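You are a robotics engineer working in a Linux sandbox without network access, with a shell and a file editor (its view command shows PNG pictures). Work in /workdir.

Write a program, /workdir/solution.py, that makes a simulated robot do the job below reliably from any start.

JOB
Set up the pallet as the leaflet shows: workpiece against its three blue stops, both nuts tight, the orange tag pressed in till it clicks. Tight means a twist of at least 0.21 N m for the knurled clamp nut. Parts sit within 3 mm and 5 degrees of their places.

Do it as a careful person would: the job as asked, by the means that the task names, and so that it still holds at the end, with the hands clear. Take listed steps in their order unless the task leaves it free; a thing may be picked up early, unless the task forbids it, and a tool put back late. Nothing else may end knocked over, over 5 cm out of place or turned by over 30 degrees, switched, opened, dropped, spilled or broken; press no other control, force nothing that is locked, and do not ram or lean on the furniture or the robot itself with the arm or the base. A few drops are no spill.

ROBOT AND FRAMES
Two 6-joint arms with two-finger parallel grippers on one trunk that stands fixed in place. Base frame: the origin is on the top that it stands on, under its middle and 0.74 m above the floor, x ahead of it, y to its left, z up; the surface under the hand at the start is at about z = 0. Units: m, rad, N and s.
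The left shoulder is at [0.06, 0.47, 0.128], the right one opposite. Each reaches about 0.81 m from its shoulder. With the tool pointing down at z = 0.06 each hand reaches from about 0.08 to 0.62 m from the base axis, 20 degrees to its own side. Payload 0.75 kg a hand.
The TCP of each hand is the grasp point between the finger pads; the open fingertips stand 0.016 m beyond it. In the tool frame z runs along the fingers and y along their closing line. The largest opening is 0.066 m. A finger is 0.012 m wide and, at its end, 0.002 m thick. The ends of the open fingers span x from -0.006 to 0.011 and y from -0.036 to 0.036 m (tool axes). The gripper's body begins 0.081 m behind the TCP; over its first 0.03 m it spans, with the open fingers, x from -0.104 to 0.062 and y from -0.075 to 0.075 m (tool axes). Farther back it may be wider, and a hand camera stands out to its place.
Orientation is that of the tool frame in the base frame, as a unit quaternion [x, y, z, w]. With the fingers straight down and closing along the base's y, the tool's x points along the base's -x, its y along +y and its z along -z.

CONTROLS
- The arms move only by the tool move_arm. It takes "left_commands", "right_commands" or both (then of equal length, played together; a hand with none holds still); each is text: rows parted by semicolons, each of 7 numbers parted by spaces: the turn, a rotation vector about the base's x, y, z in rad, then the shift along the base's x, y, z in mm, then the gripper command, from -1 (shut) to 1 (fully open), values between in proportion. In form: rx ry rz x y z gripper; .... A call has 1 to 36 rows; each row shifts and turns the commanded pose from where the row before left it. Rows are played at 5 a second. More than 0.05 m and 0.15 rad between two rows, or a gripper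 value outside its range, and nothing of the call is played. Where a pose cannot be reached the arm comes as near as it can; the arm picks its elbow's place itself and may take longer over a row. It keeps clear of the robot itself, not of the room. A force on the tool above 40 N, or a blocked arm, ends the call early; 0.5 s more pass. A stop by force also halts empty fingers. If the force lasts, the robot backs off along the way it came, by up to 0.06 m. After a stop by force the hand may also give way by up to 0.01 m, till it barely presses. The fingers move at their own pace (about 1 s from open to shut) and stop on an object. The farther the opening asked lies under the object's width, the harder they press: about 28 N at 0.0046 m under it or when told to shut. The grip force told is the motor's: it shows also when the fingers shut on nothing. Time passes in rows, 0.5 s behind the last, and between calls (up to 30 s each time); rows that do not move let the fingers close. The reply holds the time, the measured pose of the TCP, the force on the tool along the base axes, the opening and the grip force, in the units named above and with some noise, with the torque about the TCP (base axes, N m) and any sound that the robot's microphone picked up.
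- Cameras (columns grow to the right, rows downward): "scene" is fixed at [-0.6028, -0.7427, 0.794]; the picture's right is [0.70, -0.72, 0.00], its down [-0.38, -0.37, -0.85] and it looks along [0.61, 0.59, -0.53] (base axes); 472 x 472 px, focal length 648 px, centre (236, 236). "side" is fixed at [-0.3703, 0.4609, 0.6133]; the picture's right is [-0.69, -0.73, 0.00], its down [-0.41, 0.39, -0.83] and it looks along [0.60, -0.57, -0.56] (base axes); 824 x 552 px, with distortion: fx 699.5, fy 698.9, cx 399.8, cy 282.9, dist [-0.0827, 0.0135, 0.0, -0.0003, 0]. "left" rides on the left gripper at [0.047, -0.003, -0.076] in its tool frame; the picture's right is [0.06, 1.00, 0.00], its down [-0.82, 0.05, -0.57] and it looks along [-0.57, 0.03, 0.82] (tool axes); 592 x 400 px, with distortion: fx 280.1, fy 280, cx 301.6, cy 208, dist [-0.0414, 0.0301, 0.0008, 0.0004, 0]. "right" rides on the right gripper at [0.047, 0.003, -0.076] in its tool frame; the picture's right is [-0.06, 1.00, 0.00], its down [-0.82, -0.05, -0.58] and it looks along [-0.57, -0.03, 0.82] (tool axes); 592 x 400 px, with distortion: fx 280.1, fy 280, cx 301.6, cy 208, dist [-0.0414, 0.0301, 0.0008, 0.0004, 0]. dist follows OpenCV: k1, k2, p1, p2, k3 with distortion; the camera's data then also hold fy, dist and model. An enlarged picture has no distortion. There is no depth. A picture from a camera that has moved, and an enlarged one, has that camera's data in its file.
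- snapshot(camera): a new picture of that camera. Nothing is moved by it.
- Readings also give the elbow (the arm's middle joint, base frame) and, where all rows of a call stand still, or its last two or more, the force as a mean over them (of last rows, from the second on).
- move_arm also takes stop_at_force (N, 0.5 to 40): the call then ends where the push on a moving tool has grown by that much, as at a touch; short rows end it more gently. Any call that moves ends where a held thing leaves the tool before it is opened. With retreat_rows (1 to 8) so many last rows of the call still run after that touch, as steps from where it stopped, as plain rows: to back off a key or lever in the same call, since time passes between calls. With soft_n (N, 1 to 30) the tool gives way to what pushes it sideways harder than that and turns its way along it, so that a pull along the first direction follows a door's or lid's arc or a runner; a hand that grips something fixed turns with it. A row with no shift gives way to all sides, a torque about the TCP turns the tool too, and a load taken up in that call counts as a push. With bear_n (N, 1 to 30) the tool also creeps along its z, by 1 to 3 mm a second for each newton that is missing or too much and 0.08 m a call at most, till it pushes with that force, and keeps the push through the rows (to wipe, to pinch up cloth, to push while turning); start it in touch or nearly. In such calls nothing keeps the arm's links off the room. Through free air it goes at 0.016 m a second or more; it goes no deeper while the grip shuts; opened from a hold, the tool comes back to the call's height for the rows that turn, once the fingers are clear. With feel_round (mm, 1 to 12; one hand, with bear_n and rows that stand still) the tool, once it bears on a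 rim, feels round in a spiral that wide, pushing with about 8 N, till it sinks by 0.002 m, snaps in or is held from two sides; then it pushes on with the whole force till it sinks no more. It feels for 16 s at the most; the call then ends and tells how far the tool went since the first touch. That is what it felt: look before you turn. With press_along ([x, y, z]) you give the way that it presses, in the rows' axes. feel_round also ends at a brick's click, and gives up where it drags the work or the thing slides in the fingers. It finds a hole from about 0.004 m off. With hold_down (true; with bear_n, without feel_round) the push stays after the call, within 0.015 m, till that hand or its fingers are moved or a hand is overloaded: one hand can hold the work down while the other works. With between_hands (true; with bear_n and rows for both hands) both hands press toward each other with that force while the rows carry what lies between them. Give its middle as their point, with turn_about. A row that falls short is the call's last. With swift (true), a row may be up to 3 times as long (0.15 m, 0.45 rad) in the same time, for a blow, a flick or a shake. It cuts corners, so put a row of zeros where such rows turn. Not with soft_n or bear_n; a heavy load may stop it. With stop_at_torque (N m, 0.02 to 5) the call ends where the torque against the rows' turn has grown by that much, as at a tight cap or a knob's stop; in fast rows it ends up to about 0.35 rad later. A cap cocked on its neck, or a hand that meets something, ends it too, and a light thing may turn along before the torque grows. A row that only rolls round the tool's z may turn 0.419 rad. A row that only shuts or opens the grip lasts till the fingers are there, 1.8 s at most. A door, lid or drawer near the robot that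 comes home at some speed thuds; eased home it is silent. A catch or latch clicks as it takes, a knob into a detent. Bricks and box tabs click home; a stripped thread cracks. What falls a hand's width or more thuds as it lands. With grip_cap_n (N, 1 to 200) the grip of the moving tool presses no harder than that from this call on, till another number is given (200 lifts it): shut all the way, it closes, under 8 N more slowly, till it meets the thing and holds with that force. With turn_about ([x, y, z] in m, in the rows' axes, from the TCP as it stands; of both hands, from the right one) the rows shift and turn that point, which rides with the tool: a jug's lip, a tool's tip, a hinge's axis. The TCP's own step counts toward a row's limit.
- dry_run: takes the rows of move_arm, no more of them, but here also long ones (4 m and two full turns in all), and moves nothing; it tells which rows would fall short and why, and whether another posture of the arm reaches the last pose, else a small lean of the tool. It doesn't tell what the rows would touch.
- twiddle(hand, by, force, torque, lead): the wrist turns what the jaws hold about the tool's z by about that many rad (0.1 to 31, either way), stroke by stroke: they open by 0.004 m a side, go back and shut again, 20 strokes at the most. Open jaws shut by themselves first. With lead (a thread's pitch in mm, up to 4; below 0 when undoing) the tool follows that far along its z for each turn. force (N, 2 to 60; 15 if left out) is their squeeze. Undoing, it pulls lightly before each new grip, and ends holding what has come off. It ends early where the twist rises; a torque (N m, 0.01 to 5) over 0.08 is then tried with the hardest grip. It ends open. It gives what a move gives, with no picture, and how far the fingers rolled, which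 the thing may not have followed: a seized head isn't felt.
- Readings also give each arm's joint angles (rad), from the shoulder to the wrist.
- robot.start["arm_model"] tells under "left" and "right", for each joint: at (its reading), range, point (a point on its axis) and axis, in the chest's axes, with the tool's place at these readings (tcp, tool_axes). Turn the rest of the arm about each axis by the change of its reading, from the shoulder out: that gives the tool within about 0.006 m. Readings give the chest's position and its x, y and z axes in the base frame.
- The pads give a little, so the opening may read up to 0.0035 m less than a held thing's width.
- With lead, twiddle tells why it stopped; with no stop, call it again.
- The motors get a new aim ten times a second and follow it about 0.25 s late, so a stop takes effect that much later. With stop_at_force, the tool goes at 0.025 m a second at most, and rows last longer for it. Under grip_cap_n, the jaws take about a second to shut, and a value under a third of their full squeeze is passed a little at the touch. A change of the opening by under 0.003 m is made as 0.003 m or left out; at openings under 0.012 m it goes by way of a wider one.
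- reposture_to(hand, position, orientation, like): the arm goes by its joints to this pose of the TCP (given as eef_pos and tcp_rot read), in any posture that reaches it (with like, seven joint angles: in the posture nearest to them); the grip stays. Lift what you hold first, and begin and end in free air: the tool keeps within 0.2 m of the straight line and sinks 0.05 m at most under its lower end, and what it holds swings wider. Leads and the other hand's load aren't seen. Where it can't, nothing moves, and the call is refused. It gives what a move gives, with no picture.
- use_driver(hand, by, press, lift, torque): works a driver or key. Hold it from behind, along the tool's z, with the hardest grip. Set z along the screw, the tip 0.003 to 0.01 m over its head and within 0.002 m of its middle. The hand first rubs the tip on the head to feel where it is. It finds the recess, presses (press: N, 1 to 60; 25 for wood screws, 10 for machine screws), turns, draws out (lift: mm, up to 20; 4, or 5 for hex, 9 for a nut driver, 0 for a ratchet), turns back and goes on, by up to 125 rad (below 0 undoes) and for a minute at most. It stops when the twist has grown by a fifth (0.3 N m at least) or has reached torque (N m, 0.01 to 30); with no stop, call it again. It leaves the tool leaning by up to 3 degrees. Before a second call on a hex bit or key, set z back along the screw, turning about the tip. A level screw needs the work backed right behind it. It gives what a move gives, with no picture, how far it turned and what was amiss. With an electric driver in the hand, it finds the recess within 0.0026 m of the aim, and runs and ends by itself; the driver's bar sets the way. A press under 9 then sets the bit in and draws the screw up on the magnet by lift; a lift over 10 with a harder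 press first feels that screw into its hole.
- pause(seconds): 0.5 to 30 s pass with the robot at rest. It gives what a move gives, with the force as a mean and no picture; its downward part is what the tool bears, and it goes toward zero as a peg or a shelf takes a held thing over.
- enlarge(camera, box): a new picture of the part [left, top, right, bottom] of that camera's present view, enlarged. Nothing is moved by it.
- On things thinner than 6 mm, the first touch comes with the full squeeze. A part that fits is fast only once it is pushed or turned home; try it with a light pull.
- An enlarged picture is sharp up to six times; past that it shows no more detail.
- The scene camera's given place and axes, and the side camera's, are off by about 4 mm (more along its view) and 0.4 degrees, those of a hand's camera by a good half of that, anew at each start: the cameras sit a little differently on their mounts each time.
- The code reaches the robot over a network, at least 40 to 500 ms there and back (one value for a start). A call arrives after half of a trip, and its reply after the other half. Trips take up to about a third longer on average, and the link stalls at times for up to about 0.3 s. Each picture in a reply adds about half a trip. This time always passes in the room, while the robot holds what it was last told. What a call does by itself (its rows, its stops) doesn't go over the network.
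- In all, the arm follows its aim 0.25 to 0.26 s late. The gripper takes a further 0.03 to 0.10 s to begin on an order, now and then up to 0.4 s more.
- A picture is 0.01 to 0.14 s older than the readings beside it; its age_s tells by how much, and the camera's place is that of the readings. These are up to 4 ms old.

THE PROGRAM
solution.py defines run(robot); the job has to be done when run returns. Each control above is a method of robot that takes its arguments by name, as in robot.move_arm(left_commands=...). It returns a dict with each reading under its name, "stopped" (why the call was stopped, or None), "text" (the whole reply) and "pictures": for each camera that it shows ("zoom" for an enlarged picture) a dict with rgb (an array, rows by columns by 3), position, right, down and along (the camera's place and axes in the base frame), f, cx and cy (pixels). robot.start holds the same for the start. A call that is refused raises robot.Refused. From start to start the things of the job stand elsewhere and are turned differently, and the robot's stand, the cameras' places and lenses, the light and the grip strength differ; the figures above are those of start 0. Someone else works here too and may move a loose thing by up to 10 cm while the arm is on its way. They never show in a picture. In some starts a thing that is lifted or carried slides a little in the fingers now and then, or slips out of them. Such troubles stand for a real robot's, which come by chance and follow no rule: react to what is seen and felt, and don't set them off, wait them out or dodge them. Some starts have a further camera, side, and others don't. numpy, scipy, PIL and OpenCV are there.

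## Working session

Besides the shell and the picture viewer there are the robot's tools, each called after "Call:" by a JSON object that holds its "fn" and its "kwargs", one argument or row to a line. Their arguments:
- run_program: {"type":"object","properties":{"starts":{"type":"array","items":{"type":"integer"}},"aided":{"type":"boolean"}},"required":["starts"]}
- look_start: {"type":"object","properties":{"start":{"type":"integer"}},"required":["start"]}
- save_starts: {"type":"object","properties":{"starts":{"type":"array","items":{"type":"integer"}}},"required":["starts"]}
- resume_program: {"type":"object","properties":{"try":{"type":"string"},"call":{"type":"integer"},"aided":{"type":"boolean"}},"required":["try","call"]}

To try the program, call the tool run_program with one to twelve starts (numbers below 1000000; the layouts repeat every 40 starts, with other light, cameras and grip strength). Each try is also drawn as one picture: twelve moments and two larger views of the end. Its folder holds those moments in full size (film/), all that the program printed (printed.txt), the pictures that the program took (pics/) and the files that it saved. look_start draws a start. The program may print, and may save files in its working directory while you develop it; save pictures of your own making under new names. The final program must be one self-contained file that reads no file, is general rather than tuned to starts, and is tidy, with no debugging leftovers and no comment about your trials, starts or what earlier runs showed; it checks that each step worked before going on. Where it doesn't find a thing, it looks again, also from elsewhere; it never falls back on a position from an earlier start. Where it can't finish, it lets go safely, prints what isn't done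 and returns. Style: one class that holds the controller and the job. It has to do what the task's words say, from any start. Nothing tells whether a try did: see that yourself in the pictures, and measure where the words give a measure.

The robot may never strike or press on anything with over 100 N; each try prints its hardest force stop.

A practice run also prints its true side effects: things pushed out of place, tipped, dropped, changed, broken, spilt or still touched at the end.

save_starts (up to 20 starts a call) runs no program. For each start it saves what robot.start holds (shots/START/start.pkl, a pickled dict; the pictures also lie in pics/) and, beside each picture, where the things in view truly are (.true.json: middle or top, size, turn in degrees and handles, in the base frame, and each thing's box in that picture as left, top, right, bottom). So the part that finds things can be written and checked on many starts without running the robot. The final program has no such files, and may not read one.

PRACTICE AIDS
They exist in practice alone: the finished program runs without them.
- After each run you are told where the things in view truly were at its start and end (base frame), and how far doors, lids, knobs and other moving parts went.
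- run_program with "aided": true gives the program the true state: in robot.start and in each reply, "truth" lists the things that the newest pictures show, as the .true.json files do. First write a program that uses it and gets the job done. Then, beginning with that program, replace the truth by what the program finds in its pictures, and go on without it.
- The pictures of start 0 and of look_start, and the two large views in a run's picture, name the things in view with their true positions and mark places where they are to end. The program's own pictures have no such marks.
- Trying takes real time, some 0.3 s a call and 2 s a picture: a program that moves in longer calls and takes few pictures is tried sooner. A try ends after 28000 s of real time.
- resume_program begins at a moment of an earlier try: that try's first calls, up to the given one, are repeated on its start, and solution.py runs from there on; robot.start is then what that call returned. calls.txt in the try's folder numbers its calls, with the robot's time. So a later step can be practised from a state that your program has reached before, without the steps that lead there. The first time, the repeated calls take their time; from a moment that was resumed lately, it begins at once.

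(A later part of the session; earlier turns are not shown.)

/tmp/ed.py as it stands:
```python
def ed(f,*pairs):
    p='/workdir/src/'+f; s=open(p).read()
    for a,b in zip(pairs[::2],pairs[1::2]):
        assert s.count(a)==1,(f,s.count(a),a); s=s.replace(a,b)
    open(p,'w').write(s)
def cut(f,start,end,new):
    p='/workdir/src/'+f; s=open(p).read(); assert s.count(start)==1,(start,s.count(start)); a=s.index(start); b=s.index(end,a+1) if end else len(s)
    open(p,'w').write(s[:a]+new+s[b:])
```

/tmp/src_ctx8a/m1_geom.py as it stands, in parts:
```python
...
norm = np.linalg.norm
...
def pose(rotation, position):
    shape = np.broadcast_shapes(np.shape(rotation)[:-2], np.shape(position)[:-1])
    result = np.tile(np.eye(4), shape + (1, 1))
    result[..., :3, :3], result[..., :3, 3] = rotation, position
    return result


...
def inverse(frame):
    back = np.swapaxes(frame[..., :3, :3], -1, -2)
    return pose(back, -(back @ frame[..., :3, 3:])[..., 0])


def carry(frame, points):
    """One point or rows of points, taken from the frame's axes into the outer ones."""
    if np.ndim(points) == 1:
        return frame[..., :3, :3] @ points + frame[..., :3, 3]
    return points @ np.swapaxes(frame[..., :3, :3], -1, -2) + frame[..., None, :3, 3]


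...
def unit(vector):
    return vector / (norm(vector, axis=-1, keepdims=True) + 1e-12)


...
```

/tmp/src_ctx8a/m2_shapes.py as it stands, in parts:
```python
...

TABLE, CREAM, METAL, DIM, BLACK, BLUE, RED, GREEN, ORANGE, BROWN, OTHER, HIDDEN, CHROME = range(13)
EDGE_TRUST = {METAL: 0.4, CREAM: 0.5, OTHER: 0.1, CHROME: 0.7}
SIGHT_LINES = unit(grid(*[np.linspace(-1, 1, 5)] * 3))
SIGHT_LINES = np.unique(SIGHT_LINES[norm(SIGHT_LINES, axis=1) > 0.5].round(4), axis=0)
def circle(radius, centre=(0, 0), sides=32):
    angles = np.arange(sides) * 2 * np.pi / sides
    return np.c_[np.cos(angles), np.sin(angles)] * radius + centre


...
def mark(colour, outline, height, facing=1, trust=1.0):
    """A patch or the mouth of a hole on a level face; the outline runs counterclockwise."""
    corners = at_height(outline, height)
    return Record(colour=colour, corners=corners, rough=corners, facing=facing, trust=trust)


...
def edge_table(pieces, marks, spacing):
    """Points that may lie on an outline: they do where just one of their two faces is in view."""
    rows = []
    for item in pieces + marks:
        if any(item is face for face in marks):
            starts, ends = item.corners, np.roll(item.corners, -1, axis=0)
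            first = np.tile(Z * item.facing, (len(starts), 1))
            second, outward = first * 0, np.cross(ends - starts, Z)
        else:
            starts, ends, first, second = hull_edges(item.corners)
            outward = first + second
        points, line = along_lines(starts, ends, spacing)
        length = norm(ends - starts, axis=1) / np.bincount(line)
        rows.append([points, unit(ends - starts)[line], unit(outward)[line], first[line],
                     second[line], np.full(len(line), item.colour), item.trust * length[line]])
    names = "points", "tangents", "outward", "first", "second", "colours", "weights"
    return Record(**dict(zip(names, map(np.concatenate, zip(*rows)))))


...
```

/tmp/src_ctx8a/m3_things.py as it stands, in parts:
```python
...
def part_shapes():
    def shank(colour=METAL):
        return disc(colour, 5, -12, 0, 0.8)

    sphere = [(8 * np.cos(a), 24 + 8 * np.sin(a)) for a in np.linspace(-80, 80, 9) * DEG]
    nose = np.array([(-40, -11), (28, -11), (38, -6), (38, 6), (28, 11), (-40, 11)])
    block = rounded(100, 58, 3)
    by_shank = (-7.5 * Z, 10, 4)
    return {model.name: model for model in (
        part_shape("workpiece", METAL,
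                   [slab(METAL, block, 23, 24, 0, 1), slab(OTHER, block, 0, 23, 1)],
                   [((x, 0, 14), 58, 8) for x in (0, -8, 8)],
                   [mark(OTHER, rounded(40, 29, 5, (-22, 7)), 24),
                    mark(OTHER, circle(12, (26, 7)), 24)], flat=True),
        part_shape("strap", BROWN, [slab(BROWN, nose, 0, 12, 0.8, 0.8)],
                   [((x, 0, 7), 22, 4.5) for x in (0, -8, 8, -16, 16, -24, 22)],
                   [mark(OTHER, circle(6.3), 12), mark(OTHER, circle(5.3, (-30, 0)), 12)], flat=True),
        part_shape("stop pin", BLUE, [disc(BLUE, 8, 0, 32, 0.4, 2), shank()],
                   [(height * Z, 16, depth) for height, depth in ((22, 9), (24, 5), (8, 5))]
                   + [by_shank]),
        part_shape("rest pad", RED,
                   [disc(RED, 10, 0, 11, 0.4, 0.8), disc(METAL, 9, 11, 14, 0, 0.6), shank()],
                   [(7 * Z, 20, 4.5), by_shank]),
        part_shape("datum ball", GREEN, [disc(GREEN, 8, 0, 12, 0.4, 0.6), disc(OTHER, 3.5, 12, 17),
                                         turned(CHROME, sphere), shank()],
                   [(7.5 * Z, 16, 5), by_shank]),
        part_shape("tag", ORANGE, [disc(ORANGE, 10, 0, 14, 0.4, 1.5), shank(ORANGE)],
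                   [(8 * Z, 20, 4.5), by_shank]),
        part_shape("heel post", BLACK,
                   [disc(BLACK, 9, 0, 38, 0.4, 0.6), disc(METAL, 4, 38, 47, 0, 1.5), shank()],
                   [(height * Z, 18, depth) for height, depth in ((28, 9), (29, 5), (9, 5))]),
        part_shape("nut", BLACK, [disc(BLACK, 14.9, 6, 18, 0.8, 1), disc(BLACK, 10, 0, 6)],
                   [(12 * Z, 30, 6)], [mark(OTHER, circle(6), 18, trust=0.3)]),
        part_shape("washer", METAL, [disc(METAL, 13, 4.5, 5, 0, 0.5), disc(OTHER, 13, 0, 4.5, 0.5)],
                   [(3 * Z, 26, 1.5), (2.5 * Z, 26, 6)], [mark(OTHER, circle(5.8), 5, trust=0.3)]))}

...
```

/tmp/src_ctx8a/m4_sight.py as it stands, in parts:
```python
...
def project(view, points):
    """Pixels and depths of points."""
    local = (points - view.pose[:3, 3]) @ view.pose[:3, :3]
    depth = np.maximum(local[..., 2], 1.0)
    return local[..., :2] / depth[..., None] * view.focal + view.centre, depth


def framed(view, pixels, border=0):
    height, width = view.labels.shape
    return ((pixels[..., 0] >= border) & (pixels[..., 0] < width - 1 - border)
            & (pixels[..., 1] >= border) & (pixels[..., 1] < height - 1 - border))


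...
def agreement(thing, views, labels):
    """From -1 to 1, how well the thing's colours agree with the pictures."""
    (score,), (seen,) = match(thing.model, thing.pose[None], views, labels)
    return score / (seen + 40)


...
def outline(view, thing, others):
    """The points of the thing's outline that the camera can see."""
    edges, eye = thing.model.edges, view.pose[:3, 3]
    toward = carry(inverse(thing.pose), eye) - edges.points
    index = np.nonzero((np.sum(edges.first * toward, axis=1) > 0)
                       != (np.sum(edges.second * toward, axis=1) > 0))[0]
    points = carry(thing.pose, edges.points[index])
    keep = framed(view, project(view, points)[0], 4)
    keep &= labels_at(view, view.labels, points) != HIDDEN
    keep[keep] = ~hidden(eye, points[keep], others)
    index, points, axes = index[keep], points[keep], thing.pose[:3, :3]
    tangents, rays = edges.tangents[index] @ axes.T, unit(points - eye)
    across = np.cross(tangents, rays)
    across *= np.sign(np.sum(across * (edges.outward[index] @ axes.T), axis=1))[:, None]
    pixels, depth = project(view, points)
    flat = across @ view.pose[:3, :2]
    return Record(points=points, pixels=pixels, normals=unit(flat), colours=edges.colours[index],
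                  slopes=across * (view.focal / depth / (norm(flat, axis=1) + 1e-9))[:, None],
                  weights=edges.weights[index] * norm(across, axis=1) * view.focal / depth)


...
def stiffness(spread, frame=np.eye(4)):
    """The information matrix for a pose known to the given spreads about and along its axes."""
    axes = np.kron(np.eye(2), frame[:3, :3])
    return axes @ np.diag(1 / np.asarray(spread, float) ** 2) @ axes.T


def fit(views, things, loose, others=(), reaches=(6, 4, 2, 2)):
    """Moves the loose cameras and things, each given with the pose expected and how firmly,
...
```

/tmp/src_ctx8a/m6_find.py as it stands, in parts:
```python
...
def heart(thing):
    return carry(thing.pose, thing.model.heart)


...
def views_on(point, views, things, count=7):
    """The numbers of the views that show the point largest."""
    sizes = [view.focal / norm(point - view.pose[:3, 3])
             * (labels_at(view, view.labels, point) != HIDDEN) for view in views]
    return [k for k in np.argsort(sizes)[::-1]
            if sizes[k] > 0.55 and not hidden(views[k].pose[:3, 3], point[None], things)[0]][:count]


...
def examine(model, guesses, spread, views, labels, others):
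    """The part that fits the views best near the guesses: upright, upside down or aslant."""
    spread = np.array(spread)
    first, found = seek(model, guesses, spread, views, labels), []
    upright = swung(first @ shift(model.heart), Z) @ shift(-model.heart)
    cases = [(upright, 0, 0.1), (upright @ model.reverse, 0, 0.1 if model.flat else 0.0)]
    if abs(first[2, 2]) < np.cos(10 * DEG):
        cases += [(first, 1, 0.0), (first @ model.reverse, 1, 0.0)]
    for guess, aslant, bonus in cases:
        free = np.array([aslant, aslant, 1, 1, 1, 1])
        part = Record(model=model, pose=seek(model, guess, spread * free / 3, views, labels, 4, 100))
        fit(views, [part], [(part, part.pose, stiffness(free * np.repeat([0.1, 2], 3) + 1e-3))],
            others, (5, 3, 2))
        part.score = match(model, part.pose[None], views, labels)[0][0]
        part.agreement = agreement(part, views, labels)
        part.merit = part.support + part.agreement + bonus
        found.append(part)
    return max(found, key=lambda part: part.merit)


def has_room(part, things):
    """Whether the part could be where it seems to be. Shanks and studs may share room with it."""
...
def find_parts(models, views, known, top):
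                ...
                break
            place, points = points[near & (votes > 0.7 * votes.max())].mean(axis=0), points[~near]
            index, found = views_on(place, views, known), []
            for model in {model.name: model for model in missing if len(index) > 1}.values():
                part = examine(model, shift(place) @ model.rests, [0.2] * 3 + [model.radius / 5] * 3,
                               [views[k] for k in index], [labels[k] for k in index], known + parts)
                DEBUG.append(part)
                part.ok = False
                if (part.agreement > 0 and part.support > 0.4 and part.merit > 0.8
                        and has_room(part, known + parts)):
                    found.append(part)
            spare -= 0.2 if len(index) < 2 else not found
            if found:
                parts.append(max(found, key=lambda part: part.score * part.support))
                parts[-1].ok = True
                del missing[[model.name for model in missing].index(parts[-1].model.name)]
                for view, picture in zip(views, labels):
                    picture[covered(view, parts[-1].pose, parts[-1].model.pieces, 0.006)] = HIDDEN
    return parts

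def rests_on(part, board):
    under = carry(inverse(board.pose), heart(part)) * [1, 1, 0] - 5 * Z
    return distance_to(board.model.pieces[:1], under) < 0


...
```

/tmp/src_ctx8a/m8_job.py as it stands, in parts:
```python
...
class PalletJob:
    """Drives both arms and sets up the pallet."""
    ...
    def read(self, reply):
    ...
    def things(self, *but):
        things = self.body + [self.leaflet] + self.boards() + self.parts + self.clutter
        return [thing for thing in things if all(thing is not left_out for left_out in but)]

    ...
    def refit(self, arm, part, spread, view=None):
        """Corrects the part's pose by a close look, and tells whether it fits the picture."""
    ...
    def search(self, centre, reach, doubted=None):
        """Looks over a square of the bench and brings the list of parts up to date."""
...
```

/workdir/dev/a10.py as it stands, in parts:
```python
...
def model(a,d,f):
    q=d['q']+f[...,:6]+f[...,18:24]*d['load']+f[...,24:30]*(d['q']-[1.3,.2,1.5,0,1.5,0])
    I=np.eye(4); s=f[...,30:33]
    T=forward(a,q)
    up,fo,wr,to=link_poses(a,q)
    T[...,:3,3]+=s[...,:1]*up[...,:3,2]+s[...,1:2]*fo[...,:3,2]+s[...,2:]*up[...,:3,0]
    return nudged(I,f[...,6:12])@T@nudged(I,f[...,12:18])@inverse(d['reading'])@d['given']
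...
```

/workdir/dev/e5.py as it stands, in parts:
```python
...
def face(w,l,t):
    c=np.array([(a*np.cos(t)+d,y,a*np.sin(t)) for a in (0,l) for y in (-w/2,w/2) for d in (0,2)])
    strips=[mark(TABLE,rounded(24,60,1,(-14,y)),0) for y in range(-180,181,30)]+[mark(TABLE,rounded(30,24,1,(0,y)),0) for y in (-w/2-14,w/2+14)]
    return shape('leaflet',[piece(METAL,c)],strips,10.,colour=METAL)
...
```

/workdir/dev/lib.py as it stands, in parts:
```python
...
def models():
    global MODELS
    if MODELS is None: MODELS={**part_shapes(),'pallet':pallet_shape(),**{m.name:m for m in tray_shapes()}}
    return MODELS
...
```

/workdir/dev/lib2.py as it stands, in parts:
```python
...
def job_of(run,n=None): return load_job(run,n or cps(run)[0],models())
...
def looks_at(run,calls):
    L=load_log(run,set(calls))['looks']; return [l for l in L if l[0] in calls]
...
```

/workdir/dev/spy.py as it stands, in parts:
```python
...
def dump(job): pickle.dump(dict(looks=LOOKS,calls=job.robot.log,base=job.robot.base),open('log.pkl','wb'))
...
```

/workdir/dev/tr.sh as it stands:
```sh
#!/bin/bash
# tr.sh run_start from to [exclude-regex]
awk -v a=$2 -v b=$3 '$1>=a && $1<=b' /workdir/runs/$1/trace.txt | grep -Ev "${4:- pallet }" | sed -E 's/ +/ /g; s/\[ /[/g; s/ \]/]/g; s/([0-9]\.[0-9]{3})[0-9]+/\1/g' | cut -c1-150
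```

```bash
cd /workdir; for d in runs/033_start* runs/035_start*; do grep -E " lost | found |CP mishap|CP done" $d/trace.txt | awk -v d=${d#runs/} '/left the tool|slipped/{print d, substr($0,1,95); k=3; next} k>0{print "      ", substr($0,1,90); k--}' ; done | sed -E 's/ +/ /g' | head -60
```

```text
033_start1 105 t179 CP mishap the left arm stopped: stopped in row 10 (left hand): the held thing left the
 188 t292 CP mishap the rest pad won't go in
 239 t376 found rest pad [255.76 21.24 8.5 ] [ 0. -0. -1.] 0.83 0.74
 239 t376 CP mishap the rest pad has shifted in the fingers
033_start1 498 t888 CP mishap the left arm stopped: stopped in row 6 (left hand): the held thing left the 
 511 t909 found rest pad [354.55 6.44 9.89] [ 0.04 -1. 0.01] 0.81 0.71
 519 t929 found rest pad [354.64 6.27 9.71] [ 0.04 -1. 0.01] 0.83 0.77
 572 t1014 CP mishap the right arm stopped: stopped in row 9 (right hand): the force on the
033_start11 122 t260 CP mishap the left arm stopped: stopped in row 12 (left hand): the held thing left the
 135 t282 found rest pad [ 55.52 -12.68 29.06] [-0. -0. 1.] 0.75 0.48
 135 t282 CP mishap no way to take what looks like a rest pad
 242 t499 CP mishap no rest pad is to be seen
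033_start17 216 t392 CP mishap the right arm stopped: stopped in row 8 (right hand): the held thing left th
 230 t414 found rest pad [ 369.64 -246.12 9.83] [-0.88 0.48 -0.01] 0.81 0.31
 238 t428 found rest pad [ 369.37 -246.11 10.03] [-0.86 0.5 0.01] 0.81 0.56
 259 t473 found rest pad [ 38.94 -193.63 10.01] [ 0.57 0.82 -0.01] 0.85 0.63
033_start4 124 t256 CP mishap the left arm stopped: stopped in row 6 (left hand): the held thing left the 
 138 t282 found rest pad [ 30.5 127.21 8.5 ] [-0. 0. -1.] 0.86 0.67
 146 t319 found rest pad [ 30.44 127.2 8.5 ] [ 0. 0. -1.] 0.87 0.74
 184 t409 CP done rest pad
033_start4 285 t598 CP mishap the left arm stopped: stopped in row 7 (left hand): the held thing left the 
 298 t621 found stop pin [294.29 221.42 7.84] [ 0.11 0.99 -0.01] 0.88 0.85
 306 t638 found stop pin [294.3 221.19 7.98] [ 0.11 0.99 -0. ] 0.88 0.9
033_start4 313 t651 CP mishap the left arm stopped: stopped in row 6 (left hand): the held thing left the 
 327 t674 found stop pin [299.24 206.16 8.08] [ 0.07 1. -0.01] 0.91 0.86
 335 t693 found stop pin [299.52 206.04 7.98] [ 0.07 1. -0. ] 0.85 0.81
 335 t693 CP mishap no clear way for the left arm
033_start7 101 t207 CP mishap the left arm stopped: stopped in row 8 (left hand): the held thing left the 
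 115 t231 found rest pad [109.93 175.97 31.7 ] [-0.87 0.45 0.2 ] 0.8 0.6
 123 t260 found rest pad [ 33.44 224.7 8.75] [ 0. 0.03 -1. ] 0.83 0.72
 159 t326 CP done rest pad
033_start7 620 t1026 CP mishap the left arm stopped: stopped in row 9 (left hand): the held thing left the
 633 t1045 found heel post [214.85 83.43 25.02] [-0.01 -0.7 0.71] 0.63 0.6
 641 t1061 found heel post [214.97 83.15 25.74] [-0.03 -0.67 0.74] 0.47 0.56
 668 t1097 CP done heel post
035_start12 128 t236 CP mishap left arm: stopped in row 5 (left hand): the held thing left the tool; the co
 130 t239 lost rest pad [ 32.6 177.38 91.44]
 142 t258 found rest pad [ 31.11 176.65 8.5 ] [ 0. 0. -1.] 0.85 0.68
 150 t286 lost rest pad [ 31.11 176.65 8.5 ]
035_start12 340 t617 CP mishap left arm: stopped in row 6 (left hand): the held thing left the tool; the co
 342 t620 lost datum ball [152.12 178.56 109.65]
 354 t641 found datum ball [222.12 173.4 29.11] [ 0.19 -0.98 0.04] 0.76 0.57
 387 t685 CP done datum ball
035_start13 178 t353 CP mishap left arm: stopped in row 9 (left hand): the held thing left the tool; the co
 179 t355 lost stop pin [214.7 104.18 103.51]
 191 t378 found stop pin [211.01 143.16 49. ] [ 0. -0. 1.] 0.94 0.67
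 218 t421 CP done stop pin
035_start13 343 t703 CP mishap left arm: stopped in row 6 (left hand): the held thing left the tool; the co
 344 t705 lost datum ball [149.34 176.06 67.32]
 356 t731 found datum ball [121.94 183.23 31.06] [ 0.93 -0.35 -0.13] 0.64 0.45
 364 t753 lost datum ball [121.94 183.23 31.06]
035_start3 464 t705 CP mishap right arm: stopped in row 5 (right hand): the held thing left the tool; the 
 466 t709 lost strap [ 158. -283.22 104.1 ]
 478 t728 found strap [ 158.8 -282.48 19.01] [0. 0. 1.] 0.87 0.89
 509 t770 CP done strap
```

```bash
cd /workdir; cat > /tmp/c.py <<'E'
import re,glob,numpy as np
np.set_printoptions(precision=1,suppress=True)
for f in sorted(glob.glob('/workdir/runs/035_start*/trace.txt')):
    T=open(f).read().split('\n'); prev=None; out=[]
    for k,(a,b) in enumerate(zip(T,T[1:])):
        if ' grip ' in a: prev=None
        if ' hold ' in b and ' down ' not in T[k+2]:
            v=np.array([float(x) for x in re.findall(r'-?\d+\.\d*',b)]); n=re.search(r'refit (\D+) \d',a).group(1)
            h=np.array([v[0],v[2],np.degrees(np.arctan2(v[3],-v[5]))])
            if prev is not None and np.hypot(*(h-prev)[:2])>1.8: out.append('%s %s %s'%(b.split()[0],n[:4],h-prev))
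            prev=h
    print(f.split('/')[3][4:],'; '.join(out))
E
python3 /tmp/c.py | sed -E 's/ +/ /g; s/\[ /[/g'; dev/tr.sh 035_start8 240 275
```

```text
start0 149 stop [-0.5 1.8 0. ]
start1 93 rest [0. 2.3 0. ]; 237 datu [1.2 -2.3 0. ]; 630 nut [2.6 -3.7 1.1]
start11 168 stop [0.5 -1.7 0. ]; 616 nut [0.2 2.2 -0.6]
start12 366 datu [1. -2.4 -1.3]
start13 
start14 
start15 226 datu [2.1 -3.8 0. ]; 598 nut [2.5 -2.6 -3.5]
start23 661 nut [3.1 -4.1 0.6]
240 t424 refit stop pin 0.91 0.81 37 [-1.03 -0.7 -0.01 0.69 -0.1 -1.24]
240 t424 hold [1.14 -0.07 29.95] [0.02 0.02 -1.]
240 t424 placing left 0.7 [[-0.34 0.94 0.02] [0.01 0.02 -1.]]
242 t427 refit stop pin 0.85 0.8 37 [0.31 0.16 -0. 0.02 0.02 -0.34]
242 t427 hold [1.14 -0.05 30.29] [0.01 0.02 -1.]
250 t436 peck stop pin [-0.13 0. -5.66] [2.9, -4.1, 2.3]
252 t438 refit stop pin 0.44 0.79 34 [-0.21 0.06 -0. 0.17 -0.3 -0.48]
254 t438 refit stop pin 0.84 0.72 21 [8.44 6.23 0.25 -0.35 -0.86 -6.92]
254 t438 hold [0.41 -0.79 37.2] [-0.16 0.07 -0.98]
254 t438 down [-0.12 -0.31 -0.31] 10.288 [0.4, -0.5, 0.7]
254 t438 CP mishap the stop pin won't go in
257 t442 refit stop pin 0.75 0.85 46 [-1.49 -2.13 -0.14 1.37 -1.54 -1.6]
257 t442 hold [-1.51 -0.04 38.79] [-0.13 0.04 -0.99]
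257 t442 placing left 1.1 [[-0.63 0.77 -0.13] [0.12 -0.07 -0.99]]
259 t444 refit stop pin 0.73 0.84 46 [-0.08 -0.1 -0. -0.08 0.07 0.14]
259 t444 hold [-1.42 -0.06 38.64] [-0.13 0.04 -0.99]
267 t453 peck stop pin [-3.07 4.08 -8.58] [0.9, 1.1, 6.0]
269 t455 refit stop pin 0.74 0.83 41 [0.04 -0.15 0. -0.09 0.25 0.31]
269 t455 hold [-1.22 0.05 38.3] [-0.12 0.04 -0.99]
269 t455 down [-0.52 -0.88 2.99] 1.401 [1.2, -0.7, 3.3]
274 t459 refit stop pin 0.04 0.35 48 [0.66 -0.91 0. -0.88 -0.78 -6.68]
274 t459 lost stop pin [172.74 16.94 33.34]
274 t459 CP mishap the stop pin is not in its placeTraceback (most recent call last):
  File "/tmp/c.py", line 8, in <module>
    v=np.array([float(x) for x in re.findall(r'-?\d+\.\d*',b)]); n=re.search(r'refit (\D+) \d',a).group(1)
                                                                   ^^^^^^^^^^^^^^^^^^^^^^^^^^^^^^^^^^^^
AttributeError: 'NoneType' object has no attribute 'group'
```

```bash
cd /workdir; python3 - <<'E'
exec(open('dev/ed.py').read())
ed('m2_shapes.py','TABLE, CREAM, METAL, DIM, BLACK, BLUE, RED, GREEN, ORANGE, BROWN, OTHER, HIDDEN, CHROME = range(13)\n',
 'TABLE, CREAM, METAL, DIM, BLACK, BLUE, RED, GREEN, ORANGE, BROWN, OTHER, HIDDEN, CHROME = range(13)\nCREASE = HIDDEN  # the colour of a line within a face that shows only from close by\n',
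 '''    rows = []
    for item in pieces:
        if item.colour < OTHER:''','''    rows, marks = [], [face for face in marks if face.colour != CREASE]
    for item in pieces:
        if item.colour < OTHER:''')
ed('m4_sight.py','''    keep = framed(view, project(view, points)[0], 4)
''','''    pixels, depth = project(view, points)
    keep = framed(view, pixels, 4) & ((edges.colours[index] != CREASE) | (view.focal > 3 * depth))
''')
ed('m3_things.py','''    sphere = [(8''','''    def creases(*rings):
        return [mark(CREASE, circle(radius), height) for radius, height in rings]

    sphere = [(8''',
'''                   + [by_shank]),''','''                   + [by_shank], creases((8, 30), (6, 32))),''',
'''[(7.5 * Z, 16, 5), by_shank]),''','''[(7.5 * Z, 16, 5), (9 * Z, 16, 4), by_shank]),''',
'''[(8 * Z, 20, 4.5), by_shank]),''','''[(8 * Z, 20, 4.5), (9.5 * Z, 20, 4), by_shank], creases((10, 12.5), (8.5, 14))),''')
E
grep -n "def models" -A6 dev/lib.py; cat > /tmp/h.py <<'E'
exec(open('/workdir/dev/lib2.py').read())
import sys,re
def LOG(*a): pass
def cases(run):
    T=open('/workdir/runs/%s/trace.txt'%run).read().split('\n'); out=[]; cur=None
    for k,a in enumerate(T):
        if ' grip ' in a: cur=dict(name=re.search(r'grip \w+ (\D+) \d',a).group(1),calls=[],pecks=0,ok=True)
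        if cur is None: continue
        if ' CP ' in a or 'handover' in a: cur=None; continue
        if ' hold ' in a and ' down ' not in T[k+1]:
            cur['calls'].append(int(a.split()[0])); cur['pe']=cur['pecks']
        if ' peck ' in a: cur['pecks']+=1
        if ' down ' in a:
            cur['down']=np.array(re.search(r'\[(.*?)\]',a).group(1).split(),float); cur['at']=int(a.split()[0])
            if cur['pe']==0 and len(cur['calls'])==2: out.append(cur)
            cur=None
    return out
D=[]
for s in sys.argv[2:]:
    run='035_start'+s; C=cases(run)
    L={l[0]:l for l in looks_at(run,[c for x in C for c in x['calls']+[x['at']]])}
    for c in C:
        def hold(l): return inverse(l[3])@min((p for n,p in l[2] if n==c['name']),key=lambda p:norm(p[:3,3]-l[3][:3,3]))
        ls=[L[n] for n in c['calls']]; ld=L[c['at']]
        for l in ls: l[1].rgb=l[1].rgb.astype(np.float16); l[1].arm=None
        D.append(dict(run=run,name=c['name'],looks=[(l[0],vars(l[1]),l[3]) for l in ls],pre=hold(ls[0]),old=hold(ld),tool=ld[3],down=c['down']))
pickle.dump(D,open(sys.argv[1],'wb')); print(len(D))
E
rm -f /tmp/models.pkl dev/models.pkl; (python3 /tmp/h.py /tmp/h1.pkl 0 1 3 6 8 9 &  python3 /tmp/h.py /tmp/h2.pkl 11 12 13 14 15 23; wait); ls -la /tmp/h?.pkl
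```

```text
63:def models():
64-    global MODELS
65-    if MODELS is None: MODELS={**part_shapes(),'pallet':pallet_shape(),**{m.name:m for m in tray_shapes()}}
66-    return MODELS
67-def load_log(run):
68-    L=pickle.load(open('/workdir/runs/%s/log.pkl'%run,'rb'))
69-    for l in L['looks']: l[1].rgb=l[1].rgb.astype('f4')
86
100
-rw-r--r-- 1 agent agent 330865145 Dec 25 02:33 /tmp/h1.pkl
-rw-r--r-- 1 agent agent 284544028 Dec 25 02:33 /tmp/h2.pkl
```

```bash
cd /workdir; cat > /tmp/g.py <<'E'
exec(open('/workdir/dev/lib2.py').read())
def LOG(*a): pass
D=pickle.load(open(sys.argv[1],'rb')); M=models(); J=PalletJob.__new__(PalletJob); J.surroundings=lambda *a: []
R=[]
for d in D:
    lead=-12*Z*(d['name'] not in('washer','nut','strap')); xs=unit(d['tool'][:3,0]*[1,1,0]); ys=np.cross(Z,xs)
    def err(h):
        e=d['tool'][:3,:3]@(carry(h,lead)-carry(d['old'],lead))+d['down']; return e@xs,e@ys
    row=[err(d['pre']),err(d['old'])]
    V=[(Record(**{**v,'rgb':v['rgb'].astype('f4')}),t) for n,v,t in d['looks']]
    for k,sp in [(1,[0.01,0.02,0.01,2,1.5,1.5]),(10,[0.02,0.03,0.02,1,1,1.5]),(30,[0.02,0.03,0.02,1,1,1.5]),(100,[0.02,0.03,0.02,1,1,1.5]),(300,[0.02,0.03,0.02,1,1,1.5]),(1000,[0.02,0.03,0.02,1,1,1.5]),(300,[0.02,0.03,0.02,1,1,1]),(300,[0.02,0.1,0.02,.7,1,1.5])]:
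        h=d['pre']
        for v,t in V:
            part=Record(model=M[d['name']],pose=t@h)
            spread=k*stiffness(sp,t)+stiffness([9,9,9 if part.model.flat else 1e-3,99,99,99],part.pose)
            J.refit(None,part,spread,v); h=inverse(t)@part.pose
        row.append(err(h))
    R.append((d['name'],d['run'],d['looks'][0][0],row))
pickle.dump(R,open(sys.argv[1]+'.out','wb'))
E
(python3 /tmp/g.py /tmp/h1.pkl & python3 /tmp/g.py /tmp/h2.pkl; wait); cat > /tmp/g2.py <<'E'
import pickle,numpy as np
np.set_printoptions(precision=2,suppress=True,linewidth=200)
R=pickle.load(open('/tmp/h1.pkl.out','rb'))+pickle.load(open('/tmp/h2.pkl.out','rb'))
for n in sorted({r[0] for r in R})+[None]:
    E=np.array([r[3] for r in R if n in(None,r[0])])
    print((n or 'all')[:6].ljust(6),len(E),'rms x',np.sqrt((E[:,:,0]**2).mean(0)),'mean',E[:,:,0].mean(0)[[0,1,5]],'y',np.sqrt((E[:,:2,1]**2).mean(0)))
print(abs(E[:,:,0]).max(0),(abs(E[:,:,0])>1.3).sum(0))
E
python3 /tmp/g2.py
```

```text
datum  24 rms x [0.71 0.61 0.61 0.6  0.62 0.59 0.6  0.65 0.61 0.66] mean [ 0.17 -0.1   0.07] y [0.28 0.26]
heel p 24 rms x [0.85 0.78 0.78 0.83 0.83 0.79 0.77 0.81 0.77 0.81] mean [0.36 0.18 0.32] y [0.4  0.32]
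nut    20 rms x [0.94 0.53 0.53 0.6  0.81 1.02 0.96 0.95 0.95 0.97] mean [-0.1  -0.29 -0.16] y [0.32 0.23]
rest p 35 rms x [0.44 0.26 0.25 0.27 0.27 0.28 0.3  0.38 0.3  0.4 ] mean [ 0.15 -0.05 -0.01] y [0.34 0.24]
stop p 37 rms x [1.04 1.   1.02 1.01 1.01 1.01 1.   1.02 1.01 1.01] mean [0.56 0.39 0.51] y [0.32 0.26]
strap  20 rms x [0.62 0.57 0.57 0.57 0.57 0.5  0.52 0.58 0.53 0.55] mean [0.32 0.08 0.17] y [0.39 0.39]
tag    6 rms x [0.92 0.92 0.62 0.64 0.88 0.88 0.89 0.91 0.93 0.84] mean [-0.25 -0.63 -0.25] y [0.4  0.25]
washer 20 rms x [0.63 0.45 0.45 0.45 0.46 0.51 0.57 0.62 0.58 0.6 ] mean [ 0.05  0.16 -0.01] y [0.41 0.44]
all    186 rms x [0.79 0.67 0.67 0.68 0.71 0.73 0.73 0.76 0.73 0.75] mean [0.23 0.05 0.14] y [0.35 0.3 ]
[3.7  3.57 3.59 3.59 3.58 3.95 3.62 3.64 3.63 3.67] [15 14 14 15 17 14 14 16 15 17]
```

```bash
cd /workdir; for d in runs/035_start* runs/033_start*; do grep -B3 -A6 " down " $d/trace.txt | awk -v d=${d#runs/} '/refit/{if(!f)r=$0} / down /{dn=$0; f=1; rr=r} /CP mishap/{if(f){print d, substr(rr,1,42), "|", substr(dn,index(dn,"down"),62), "|", substr($0,index($0,"mishap")+7,35)}; f=0} /CP done|^--/{f=0}' | sed -E 's/ +/ /g; s/([0-9]\.[0-9]{2})[0-9]+/\1/g'; done; cat runs/035_start*/trace.txt | grep -B2 " down " | grep refit | sed -E 's/.*refit ([a-z ]+) ([-0-9.]+) ([-0-9.]+) .*/\2 \3 \1/' | sort -n | awk '$1<0.6' | tr '\n' ';'
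```

```text
035_start14 311 t447 refit datum ball 0.93 0.01 35 [-0 | down [ 0.53 -0.52 2.6 ] 0.56 [0.1, -5.0, 0.5] | the datum ball does not sit right
035_start8 254 t438 refit stop pin 0.84 0.72 21 [ 8.4 | down [-0.12 -0.31 -0.31] 10.28 [0.4, -0.5, 0.7] | the stop pin won't go in
035_start8 269 t455 refit stop pin 0.74 0.83 41 [ 0.0 | down [-0.52 -0.88 2.99] 1.40 [1.2, -0.7, 3.3] | the stop pin is not in its place
033_start7 202 t407 refit rest pad 0.89 0.35 58 [-0.9 | down [0.61 0.76 5.62] 0.75 [-1.3, 0.4, 3.0] | the rest pad does not sit right
0.44 0.31 rest pad;0.45 0.36 rest pad;0.45 0.43 datum ball;0.45 0.5 rest pad;0.45 0.85 nut;0.45 0.88 nut;0.47 0.17 rest pad;0.48 0.82 stop pin;0.49 0.5 rest pad;0.49 0.77 stop pin;0.49 0.82 nut;0.5 0.4 rest pad;0.51 0.66 rest pad;0.52 0.7 rest pad;0.52 0.71 rest pad;0.54 0.29 rest pad;0.54 0.41 rest pad;0.55 0.03 datum ball;0.55 0.42 washer;0.57 0.8 heel post;0.57 0.8 nut;0.58 0.41 datum ball;0.58 0.82 stop pin;0.59 0.89 nut;
```

```bash
cd /workdir; dev/tr.sh 035_start14 311 352 | grep -v hold; cat runs/035_start*/trace.txt | grep " misfit " | grep -v "nut" | python3 -c "
import sys,re,numpy as np
np.set_printoptions(precision=1,suppress=True)
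D={}
for l in sys.stdin:
    n=re.search(r'misfit (\D+) \[',l).group(1); D.setdefault(n,[]).append(np.array(re.search(r'\[(.*)\]',l).group(1).split(),float))
for n,v in D.items(): v=np.array(v); print(n,len(v),'med',np.median(v,0),'min',v.min(0),'max',v.max(0))
"
```

```text
311 t447 refit datum ball 0.93 0.01 35 [-0.53 0.25 -0.01 -0.06 -0.35 0.77]
311 t447 down [0.53 -0.52 2.6] 0.567 [0.1, -5.0, 0.5]
315 t450 refit datum ball 0.92 -0.04 72 [-0.54 -0.21 -0. -0.07 -1.15 3.11]
315 t450 misfit datum ball [-0.57 -0.11 0. -0.28 -1.08 3.12]
315 t450 CP mishap the datum ball does not sit right
326 t474 lost datum ball [121.25 -106.55 33.12]
326 t474 found datum ball [121.31 -108.03 30.] [-0. 0. 1.] 0.77 0.03
326 t474 choice right 5.7 [[-0. 0. -1.] [-1. 1.73 18.5]] [[0. -0. -1.] [121.09 -106.04 42.5]]
329 t482 refit datum ball 0.84 -0.04 73 [0.01 -0.05 0. 0.11 0.18 -0.08]
331 t484 refit datum ball 0.88 0.4 76 [-0.03 -0.01 0. -0.12 0.47 -0.28]
333 t487 grip right datum ball 16 14.6 23.999
335 t489 refit datum ball 0.88 0.62 44 [-0.68 -0.12 0. 0.14 -0.02 -0.01]
335 t489 placing right 1.5 [[0.35 -0.94 -0.01] [-0. 0.01 -1.]]
337 t491 refit datum ball 0.93 0.56 44 [0.25 0.2 -0. 0.03 -0.27 0.73]
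346 t501 peck datum ball [-0.32 -0.55 -1.66] [1.2, 2.4, 7.0]
347 t503 peck datum ball [-0.19 -0.24 -4.14] [1.0, 5.5, 0.7]
348 t504 peck datum ball [0.06 -0.24 -7.42] [-0.1, 3.8, 2.1]
350 t506 refit datum ball 0.72 0.38 41 [-1.02 -0.11 -0.01 0.03 0.31 -0.92]
350 t506 down [0.16 -0.24 0.35] 0.926 [-0.3, -0.7, 5.8]
rest pad 36 med [ 0.1  0.   0.   0.1 -0.   0.5] min [-1.  -2.  -0.  -0.2 -1.1 -2.3] max [2.4 0.5 0.  0.4 0.5 1.2]
stop pin 36 med [-0.1  0.   0.   0.   0.1  0.1] min [-0.4 -0.5  0.  -0.4 -0.2 -0.6] max [0.3 0.5 0.  0.5 0.6 0.7]
datum ball 25 med [-0.2  0.1  0.  -0.  -0.1  0.5] min [-2.2 -1.6 -0.  -0.6 -1.1 -3.8] max [ 1.2  1.3 -0.   0.9  0.6  3.1]
heel post 24 med [-0.2  0.   0.   0.1 -0.1  0.2] min [-0.7 -0.5 -0.  -0.3 -0.8 -0.9] max [0.8 0.2 0.  0.3 0.5 1.3]
workpiece 12 med [ 0.  -0.   0.  -0.6  0.8  0.4] min [-0.  -0.1 -0.5 -1.4 -0.7 -0.5] max [0.  0.  0.3 0.9 1.5 0.8]
strap 20 med [-0.   0.   0.1 -0.2  0.2  0.5] min [-0.1 -0.  -0.7 -0.7 -1.5 -1.2] max [0.1 0.  0.6 0.5 0.8 1.1]
washer 20 med [-0.3 -0.1  0.  -0.1  0.1  0.8] min [-0.9 -0.8  0.  -0.7 -0.6 -0.8] max [0.9 0.5 0.  0.4 0.5 1.4]
tag 27 med [ 0.1  0.2  0.   0.1 -0.1  1.3] min [-0.9 -0.4 -0.  -0.6 -0.5 -0. ] max [0.4 0.5 0.  0.7 0.5 3.3]
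```

```bash
cd /workdir; rm -f /tmp/h?.pkl; python3 - <<'E'
exec(open('dev/ed.py').read())
ed('m6_find.py','''        part.merit = part.support + part.agreement + bonus
''','''        part.merit = (part.support + part.agreement + bonus) * has_room(part, others)
''','''                if (part.agreement > 0 and part.support > 0.4 and part.merit > 0.8
                        and has_room(part, known + parts)):
''','''                if part.agreement > 0 and part.support > 0.4 and part.merit > 0.8:
''','''def rests_on(part, board):''','''def traced(part, views, things):
    """Moves a part that its colour doesn't set off onto the edges near it, and tells whether
    they show it to be there."""
    views = [views[k] for k in views_on(heart(part), views, things)]
    fit(views, [part], [(part, part.pose, stiffness([0.05] * 3 + [4] * 3))], things, (8, 5, 3, 2, 2))
    return part.support > 0.6 and agreement(part, views, [view.labels for view in views]) > -0.4


def rests_on(part, board):''')
E
cat > /tmp/c.py <<'E'
exec(open('/workdir/dev/lib2.py').read())
def LOG(*a): pass
for s in sys.argv[1:]:
    run='035_start'+s; T=open('/workdir/runs/%s/trace.txt'%run).read().split('\n')
    for key in ('CP done heel post','CP done tag'):
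        ns=[int(l.split()[0]) for l in T if key in l]
        if not ns: continue
        n=ns[1] if 'heel' in key else ns[0]; J=job_of(run,n)
        V=[l[1] for l in looks_at(run,range(n-9,n+1)) if l[1].focal<300]
        out=[]
        for st in J.steps:
            if st.name in('rest pad',) and 'tag' in key: continue
            p=Record(model=J.models[st.name],pose=J.pallet.pose@st.place); ok=traced(p,V,J.things(st.part))
            out.append('%s%s %.2f/%.1f%s'%('+' if st.part else '-',st.name[:3],p.support,agreement(p,V,[v.labels for v in V]),'' if ok==bool(st.part) else '!'))
        print(s,len(V),' '.join(out))
E
(python3 /tmp/c.py 0 1 6 > /tmp/o1.txt & python3 /tmp/c.py 15 12 23 > /tmp/o2.txt; wait; cat /tmp/o1.txt /tmp/o2.txt)
```

```text
0 5 +res 0.84/0.8 +res 0.80/0.7 +res 0.81/0.5 +sto 0.98/0.8 +sto 0.99/0.7 +sto 0.97/0.6 +dat 0.80/0.7 +dat 0.81/0.3 +hee 0.85/0.7 +hee 0.81/0.7 -wor 0.23/0.5 -str 0.00/-0.5 -str 0.00/-0.5 -was 0.00/0.3 -was 0.00/0.0 -nut 0.00/-0.3 -nut 0.00/-0.1 -tag 0.16/-0.5
0 5 +sto 0.84/0.2 +sto 0.85/0.2 +sto 0.83/0.3 +dat 0.76/0.5 +dat 0.86/0.2 +hee 0.96/0.2 +hee 0.90/0.1 +wor 0.78/0.6 +str 0.00/0.4! +str 0.00/0.5! +was 0.00/-0.2! +was 0.00/-0.4! +nut 0.00/0.5! +nut 0.00/0.6! +tag 0.99/0.5
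1 5 +res 0.81/0.7 +res 0.75/0.6 +res 0.80/0.8 +sto 0.90/0.8 +sto 0.94/0.8 +sto 0.88/0.8 +dat 0.78/0.4 +dat 0.75/0.0 +hee 0.80/0.6 +hee 0.75/0.7 -wor 0.18/0.5 -str 0.00/-0.5 -str 0.00/-0.5 -was 0.00/0.3 -was 0.00/0.1 -nut 0.00/0.0 -nut 0.00/-0.4 -tag 0.20/-0.5
1 5 +sto 0.68/0.5 +sto 0.81/0.5 +sto 0.81/0.1 +dat 0.80/0.4 +dat 0.72/0.1 +hee 0.61/-0.0 +hee 0.80/-0.0 +wor 0.75/0.7 +str 0.00/0.3! +str 0.00/0.5! +was 0.00/-0.4! +was 0.00/-0.3! +nut 0.00/0.6! +nut 0.00/0.6! +tag 0.93/0.5
6 5 +res 0.82/0.8 +res 0.81/0.8 +res 0.81/0.8 +sto 0.96/0.9 +sto 0.99/0.8 +sto 0.99/0.8 +dat 0.91/0.5 +dat 0.88/0.2 +hee 0.89/0.7 +hee 0.85/0.8 -wor 0.18/0.6 -str 0.00/-0.5 -str 0.00/-0.5 -was 0.00/0.1 -was 0.00/0.2 -nut 0.00/-0.1 -nut 0.00/-0.2 -tag 0.17/-0.6
6 5 +sto 0.88/0.3 +sto 0.82/0.4 +sto 0.95/0.0 +dat 0.86/0.3 +dat 0.83/0.1 +hee 0.92/0.3 +hee 0.80/0.1 +wor 0.81/0.6 +str 0.00/0.5! +str 0.00/0.3! +was 0.00/-0.2! +was 0.00/-0.2! +nut 0.00/0.8! +nut 0.00/0.7! +tag 0.97/0.8
15 5 +res 0.80/0.6 +res 0.83/0.7 +res 0.80/0.8 +sto 0.92/0.6 +sto 0.93/0.8 +sto 0.99/0.8 +dat 0.81/0.6 +dat 0.73/0.4 +hee 0.82/0.8 +hee 0.82/0.8 -wor 0.18/0.4 -str 0.00/-0.5 -str 0.00/-0.5 -was 0.00/0.2 -was 0.00/-0.2 -nut 0.00/-0.1 -nut 0.00/-0.2 -tag 0.12/-0.5
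15 5 +sto 0.86/0.4 +sto 0.84/0.4 +sto 0.84/0.1 +dat 0.86/0.3 -dat 0.81/-0.3! +hee 0.91/0.4 +hee 1.00/0.1 +wor 0.85/0.7 +str 0.00/0.5! +str 0.00/0.4! +was 0.00/-0.2! +was 0.00/-0.3! +nut 0.00/0.7! +nut 0.00/0.7! +tag 0.99/0.7
12 5 +res 0.83/0.7 +res 0.84/0.6 +res 0.83/0.7 +sto 0.99/0.8 +sto 0.97/0.8 +sto 0.97/0.7 +dat 0.87/0.4 +dat 0.79/0.3 +hee 0.85/0.7 +hee 0.85/0.6 -wor 0.17/0.5 -str 0.00/-0.5 -str 0.00/-0.5 -was 0.00/0.2 -was 0.00/0.3 -nut 0.00/-0.1 -nut 0.00/-0.2 -tag 0.19/-0.5
23 5 +res 0.86/0.6 +res 0.76/0.7 +res 0.82/0.7 +sto 0.96/0.8 +sto 0.96/0.8 +sto 0.96/0.7 +dat 0.80/0.5 +dat 0.83/0.4 +hee 0.84/0.7 +hee 0.85/0.6 -wor 0.17/0.5 -str 0.00/-0.5 -str 0.00/-0.5 -was 0.00/0.2 -was 0.00/0.2 -nut 0.00/-0.2 -nut 0.00/-0.3 -tag 0.16/-0.5
23 5 +sto 0.85/-0.0 +sto 0.82/0.1 +sto 0.92/0.4 +dat 0.85/0.1 +dat 0.78/0.3 +hee 0.83/0.3 +hee 0.77/0.4 +wor 0.76/0.6 +str 0.00/0.3! +str 0.00/0.4! +was 0.00/-0.3! +was 0.00/-0.2! +nut 0.00/0.8! +nut 0.00/0.6! +tag 0.99/0.2
```

```bash
cd /workdir; python3 - <<'E'
exec(open('dev/ed.py').read())
ed('m6_find.py','''    views = [views[k] for k in views_on(heart(part), views, things)]
    fit(views, [part], [(part, part.pose, stiffness([0.05] * 3 + [4] * 3))], things, (8, 5, 3, 2, 2))
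    return part.support > 0.6 and agreement(part, views, [view.labels for view in views]) > -0.4
''','''    fit(views, [part], [(part, part.pose, stiffness([0.05] * 3 + [4] * 3))], things, (8, 5, 3, 2, 2))
    return part.support > 0.55 and part.shown > 40
''')
E
sed -i "s/agreement(p,V,\[v.labels for v in V\])/p.shown/; s/%.2f\/%.1f/%.2f\/%.0f/" /tmp/c.py; sed -i "s/if st.name in('rest pad',) and 'tag' in key: continue/if st.name in('rest pad','stop pin','heel post'): continue/" /tmp/c.py
(python3 /tmp/c.py 0 1  > /tmp/o1.txt & python3 /tmp/c.py 15 23 > /tmp/o2.txt; wait; cat /tmp/o1.txt /tmp/o2.txt)
```

```text
0 5 +dat 0.81/243 +dat 0.81/387 -wor 0.23/1586 -str 0.23/1472 -str 0.20/1335 -was 0.22/257 -was 0.16/247 -nut 0.23/875 -nut 0.25/844 -tag 0.14/325
0 5 +dat 0.76/265 +dat 0.85/268 +wor 0.81/1287 +str 0.88/982 +str 0.87/1158 +was 0.64/94 +was 0.66/131 +nut 0.71/732 +nut 0.69/906 +tag 0.98/253
1 5 +dat 0.80/361 +dat 0.77/341 -wor 0.18/1678 -str 0.17/1307 -str 0.22/1222 -was 0.19/235 -was 0.21/235 -nut 0.22/792 -nut 0.16/774 -tag 0.20/319
1 5 +dat 0.80/603 +dat 0.72/245 +wor 0.75/1638 +str 0.84/768 +str 0.86/849 +was 0.62/82 +was 0.61/93 +nut 0.75/536 +nut 0.77/519 +tag 0.92/202
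15 5 +dat 0.80/495 +dat 0.73/361 -wor 0.18/1650 -str 0.19/1166 -str 0.24/1181 -was 0.21/199 -was 0.21/193 -nut 0.20/730 -nut 0.16/672 -tag 0.12/395
15 5 +dat 0.86/361 -dat 0.77/263! +wor 0.85/1606 +str 0.85/894 +str 0.87/993 +was 0.67/105 +was 0.63/108 +nut 0.63/687 +nut 0.75/621 +tag 0.99/238
23 5 +dat 0.80/434 +dat 0.83/241 -wor 0.17/1820 -str 0.19/1495 -str 0.19/1325 -was 0.18/265 -was 0.20/229 -nut 0.19/860 -nut 0.15/778 -tag 0.16/405
23 5 +dat 0.82/394 +dat 0.78/475 +wor 0.77/1562 +str 0.83/1113 +str 0.84/1195 +was 0.68/132 +was 0.69/131 +nut 0.74/783 +nut 0.70/646 +tag 1.00/197
```

```bash
cd /workdir; cat > /tmp/c.py <<'E'
import re,glob
for f in sorted(glob.glob('/workdir/runs/03[35]_start*/trace.txt')):
    T=open(f).read().split('\n'); out=[]
    for k,a in enumerate(T):
        if ' peck ' in a and ' peck ' not in T[k+1] and not any(' down ' in x for x in T[k+1:k+5]):
            try: out.append('%s%.1f'%(a.split()[3][0],-float(re.search(r'\[(.*?)\]',a).group(1).split()[2])))
            except Exception: pass
        if ' down ' in a and out and out[-1]!='|': out.append('|')
    print(f.split('/')[3],' '.join(out)[:200])
E
python3 /tmp/c.py
```

```text
033_start1 
033_start10 
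033_start11 
033_start17 
033_start18 
033_start2 
033_start23 
033_start32 
033_start4 
033_start5 
033_start7 
033_start8 
035_start0 t4.1 |
035_start1 
035_start11 
035_start12 
035_start13 
035_start14 r3.3 | d0.1 d-0.9 | t4.6 t4.7 t4.0 t4.6 t4.4 t4.1 t3.7 t3.4 t3.0 t3.9 t3.3 t3.4 t5.0 t4.5 t4.8 t4.2 t4.8 t4.9 |
035_start15 t2.0 t3.4 |
035_start23 
035_start3 
035_start6 w2.2 w0.5 w-0.5 w-1.1 | t0.5 t0.8 |
035_start8 
035_start9 
```

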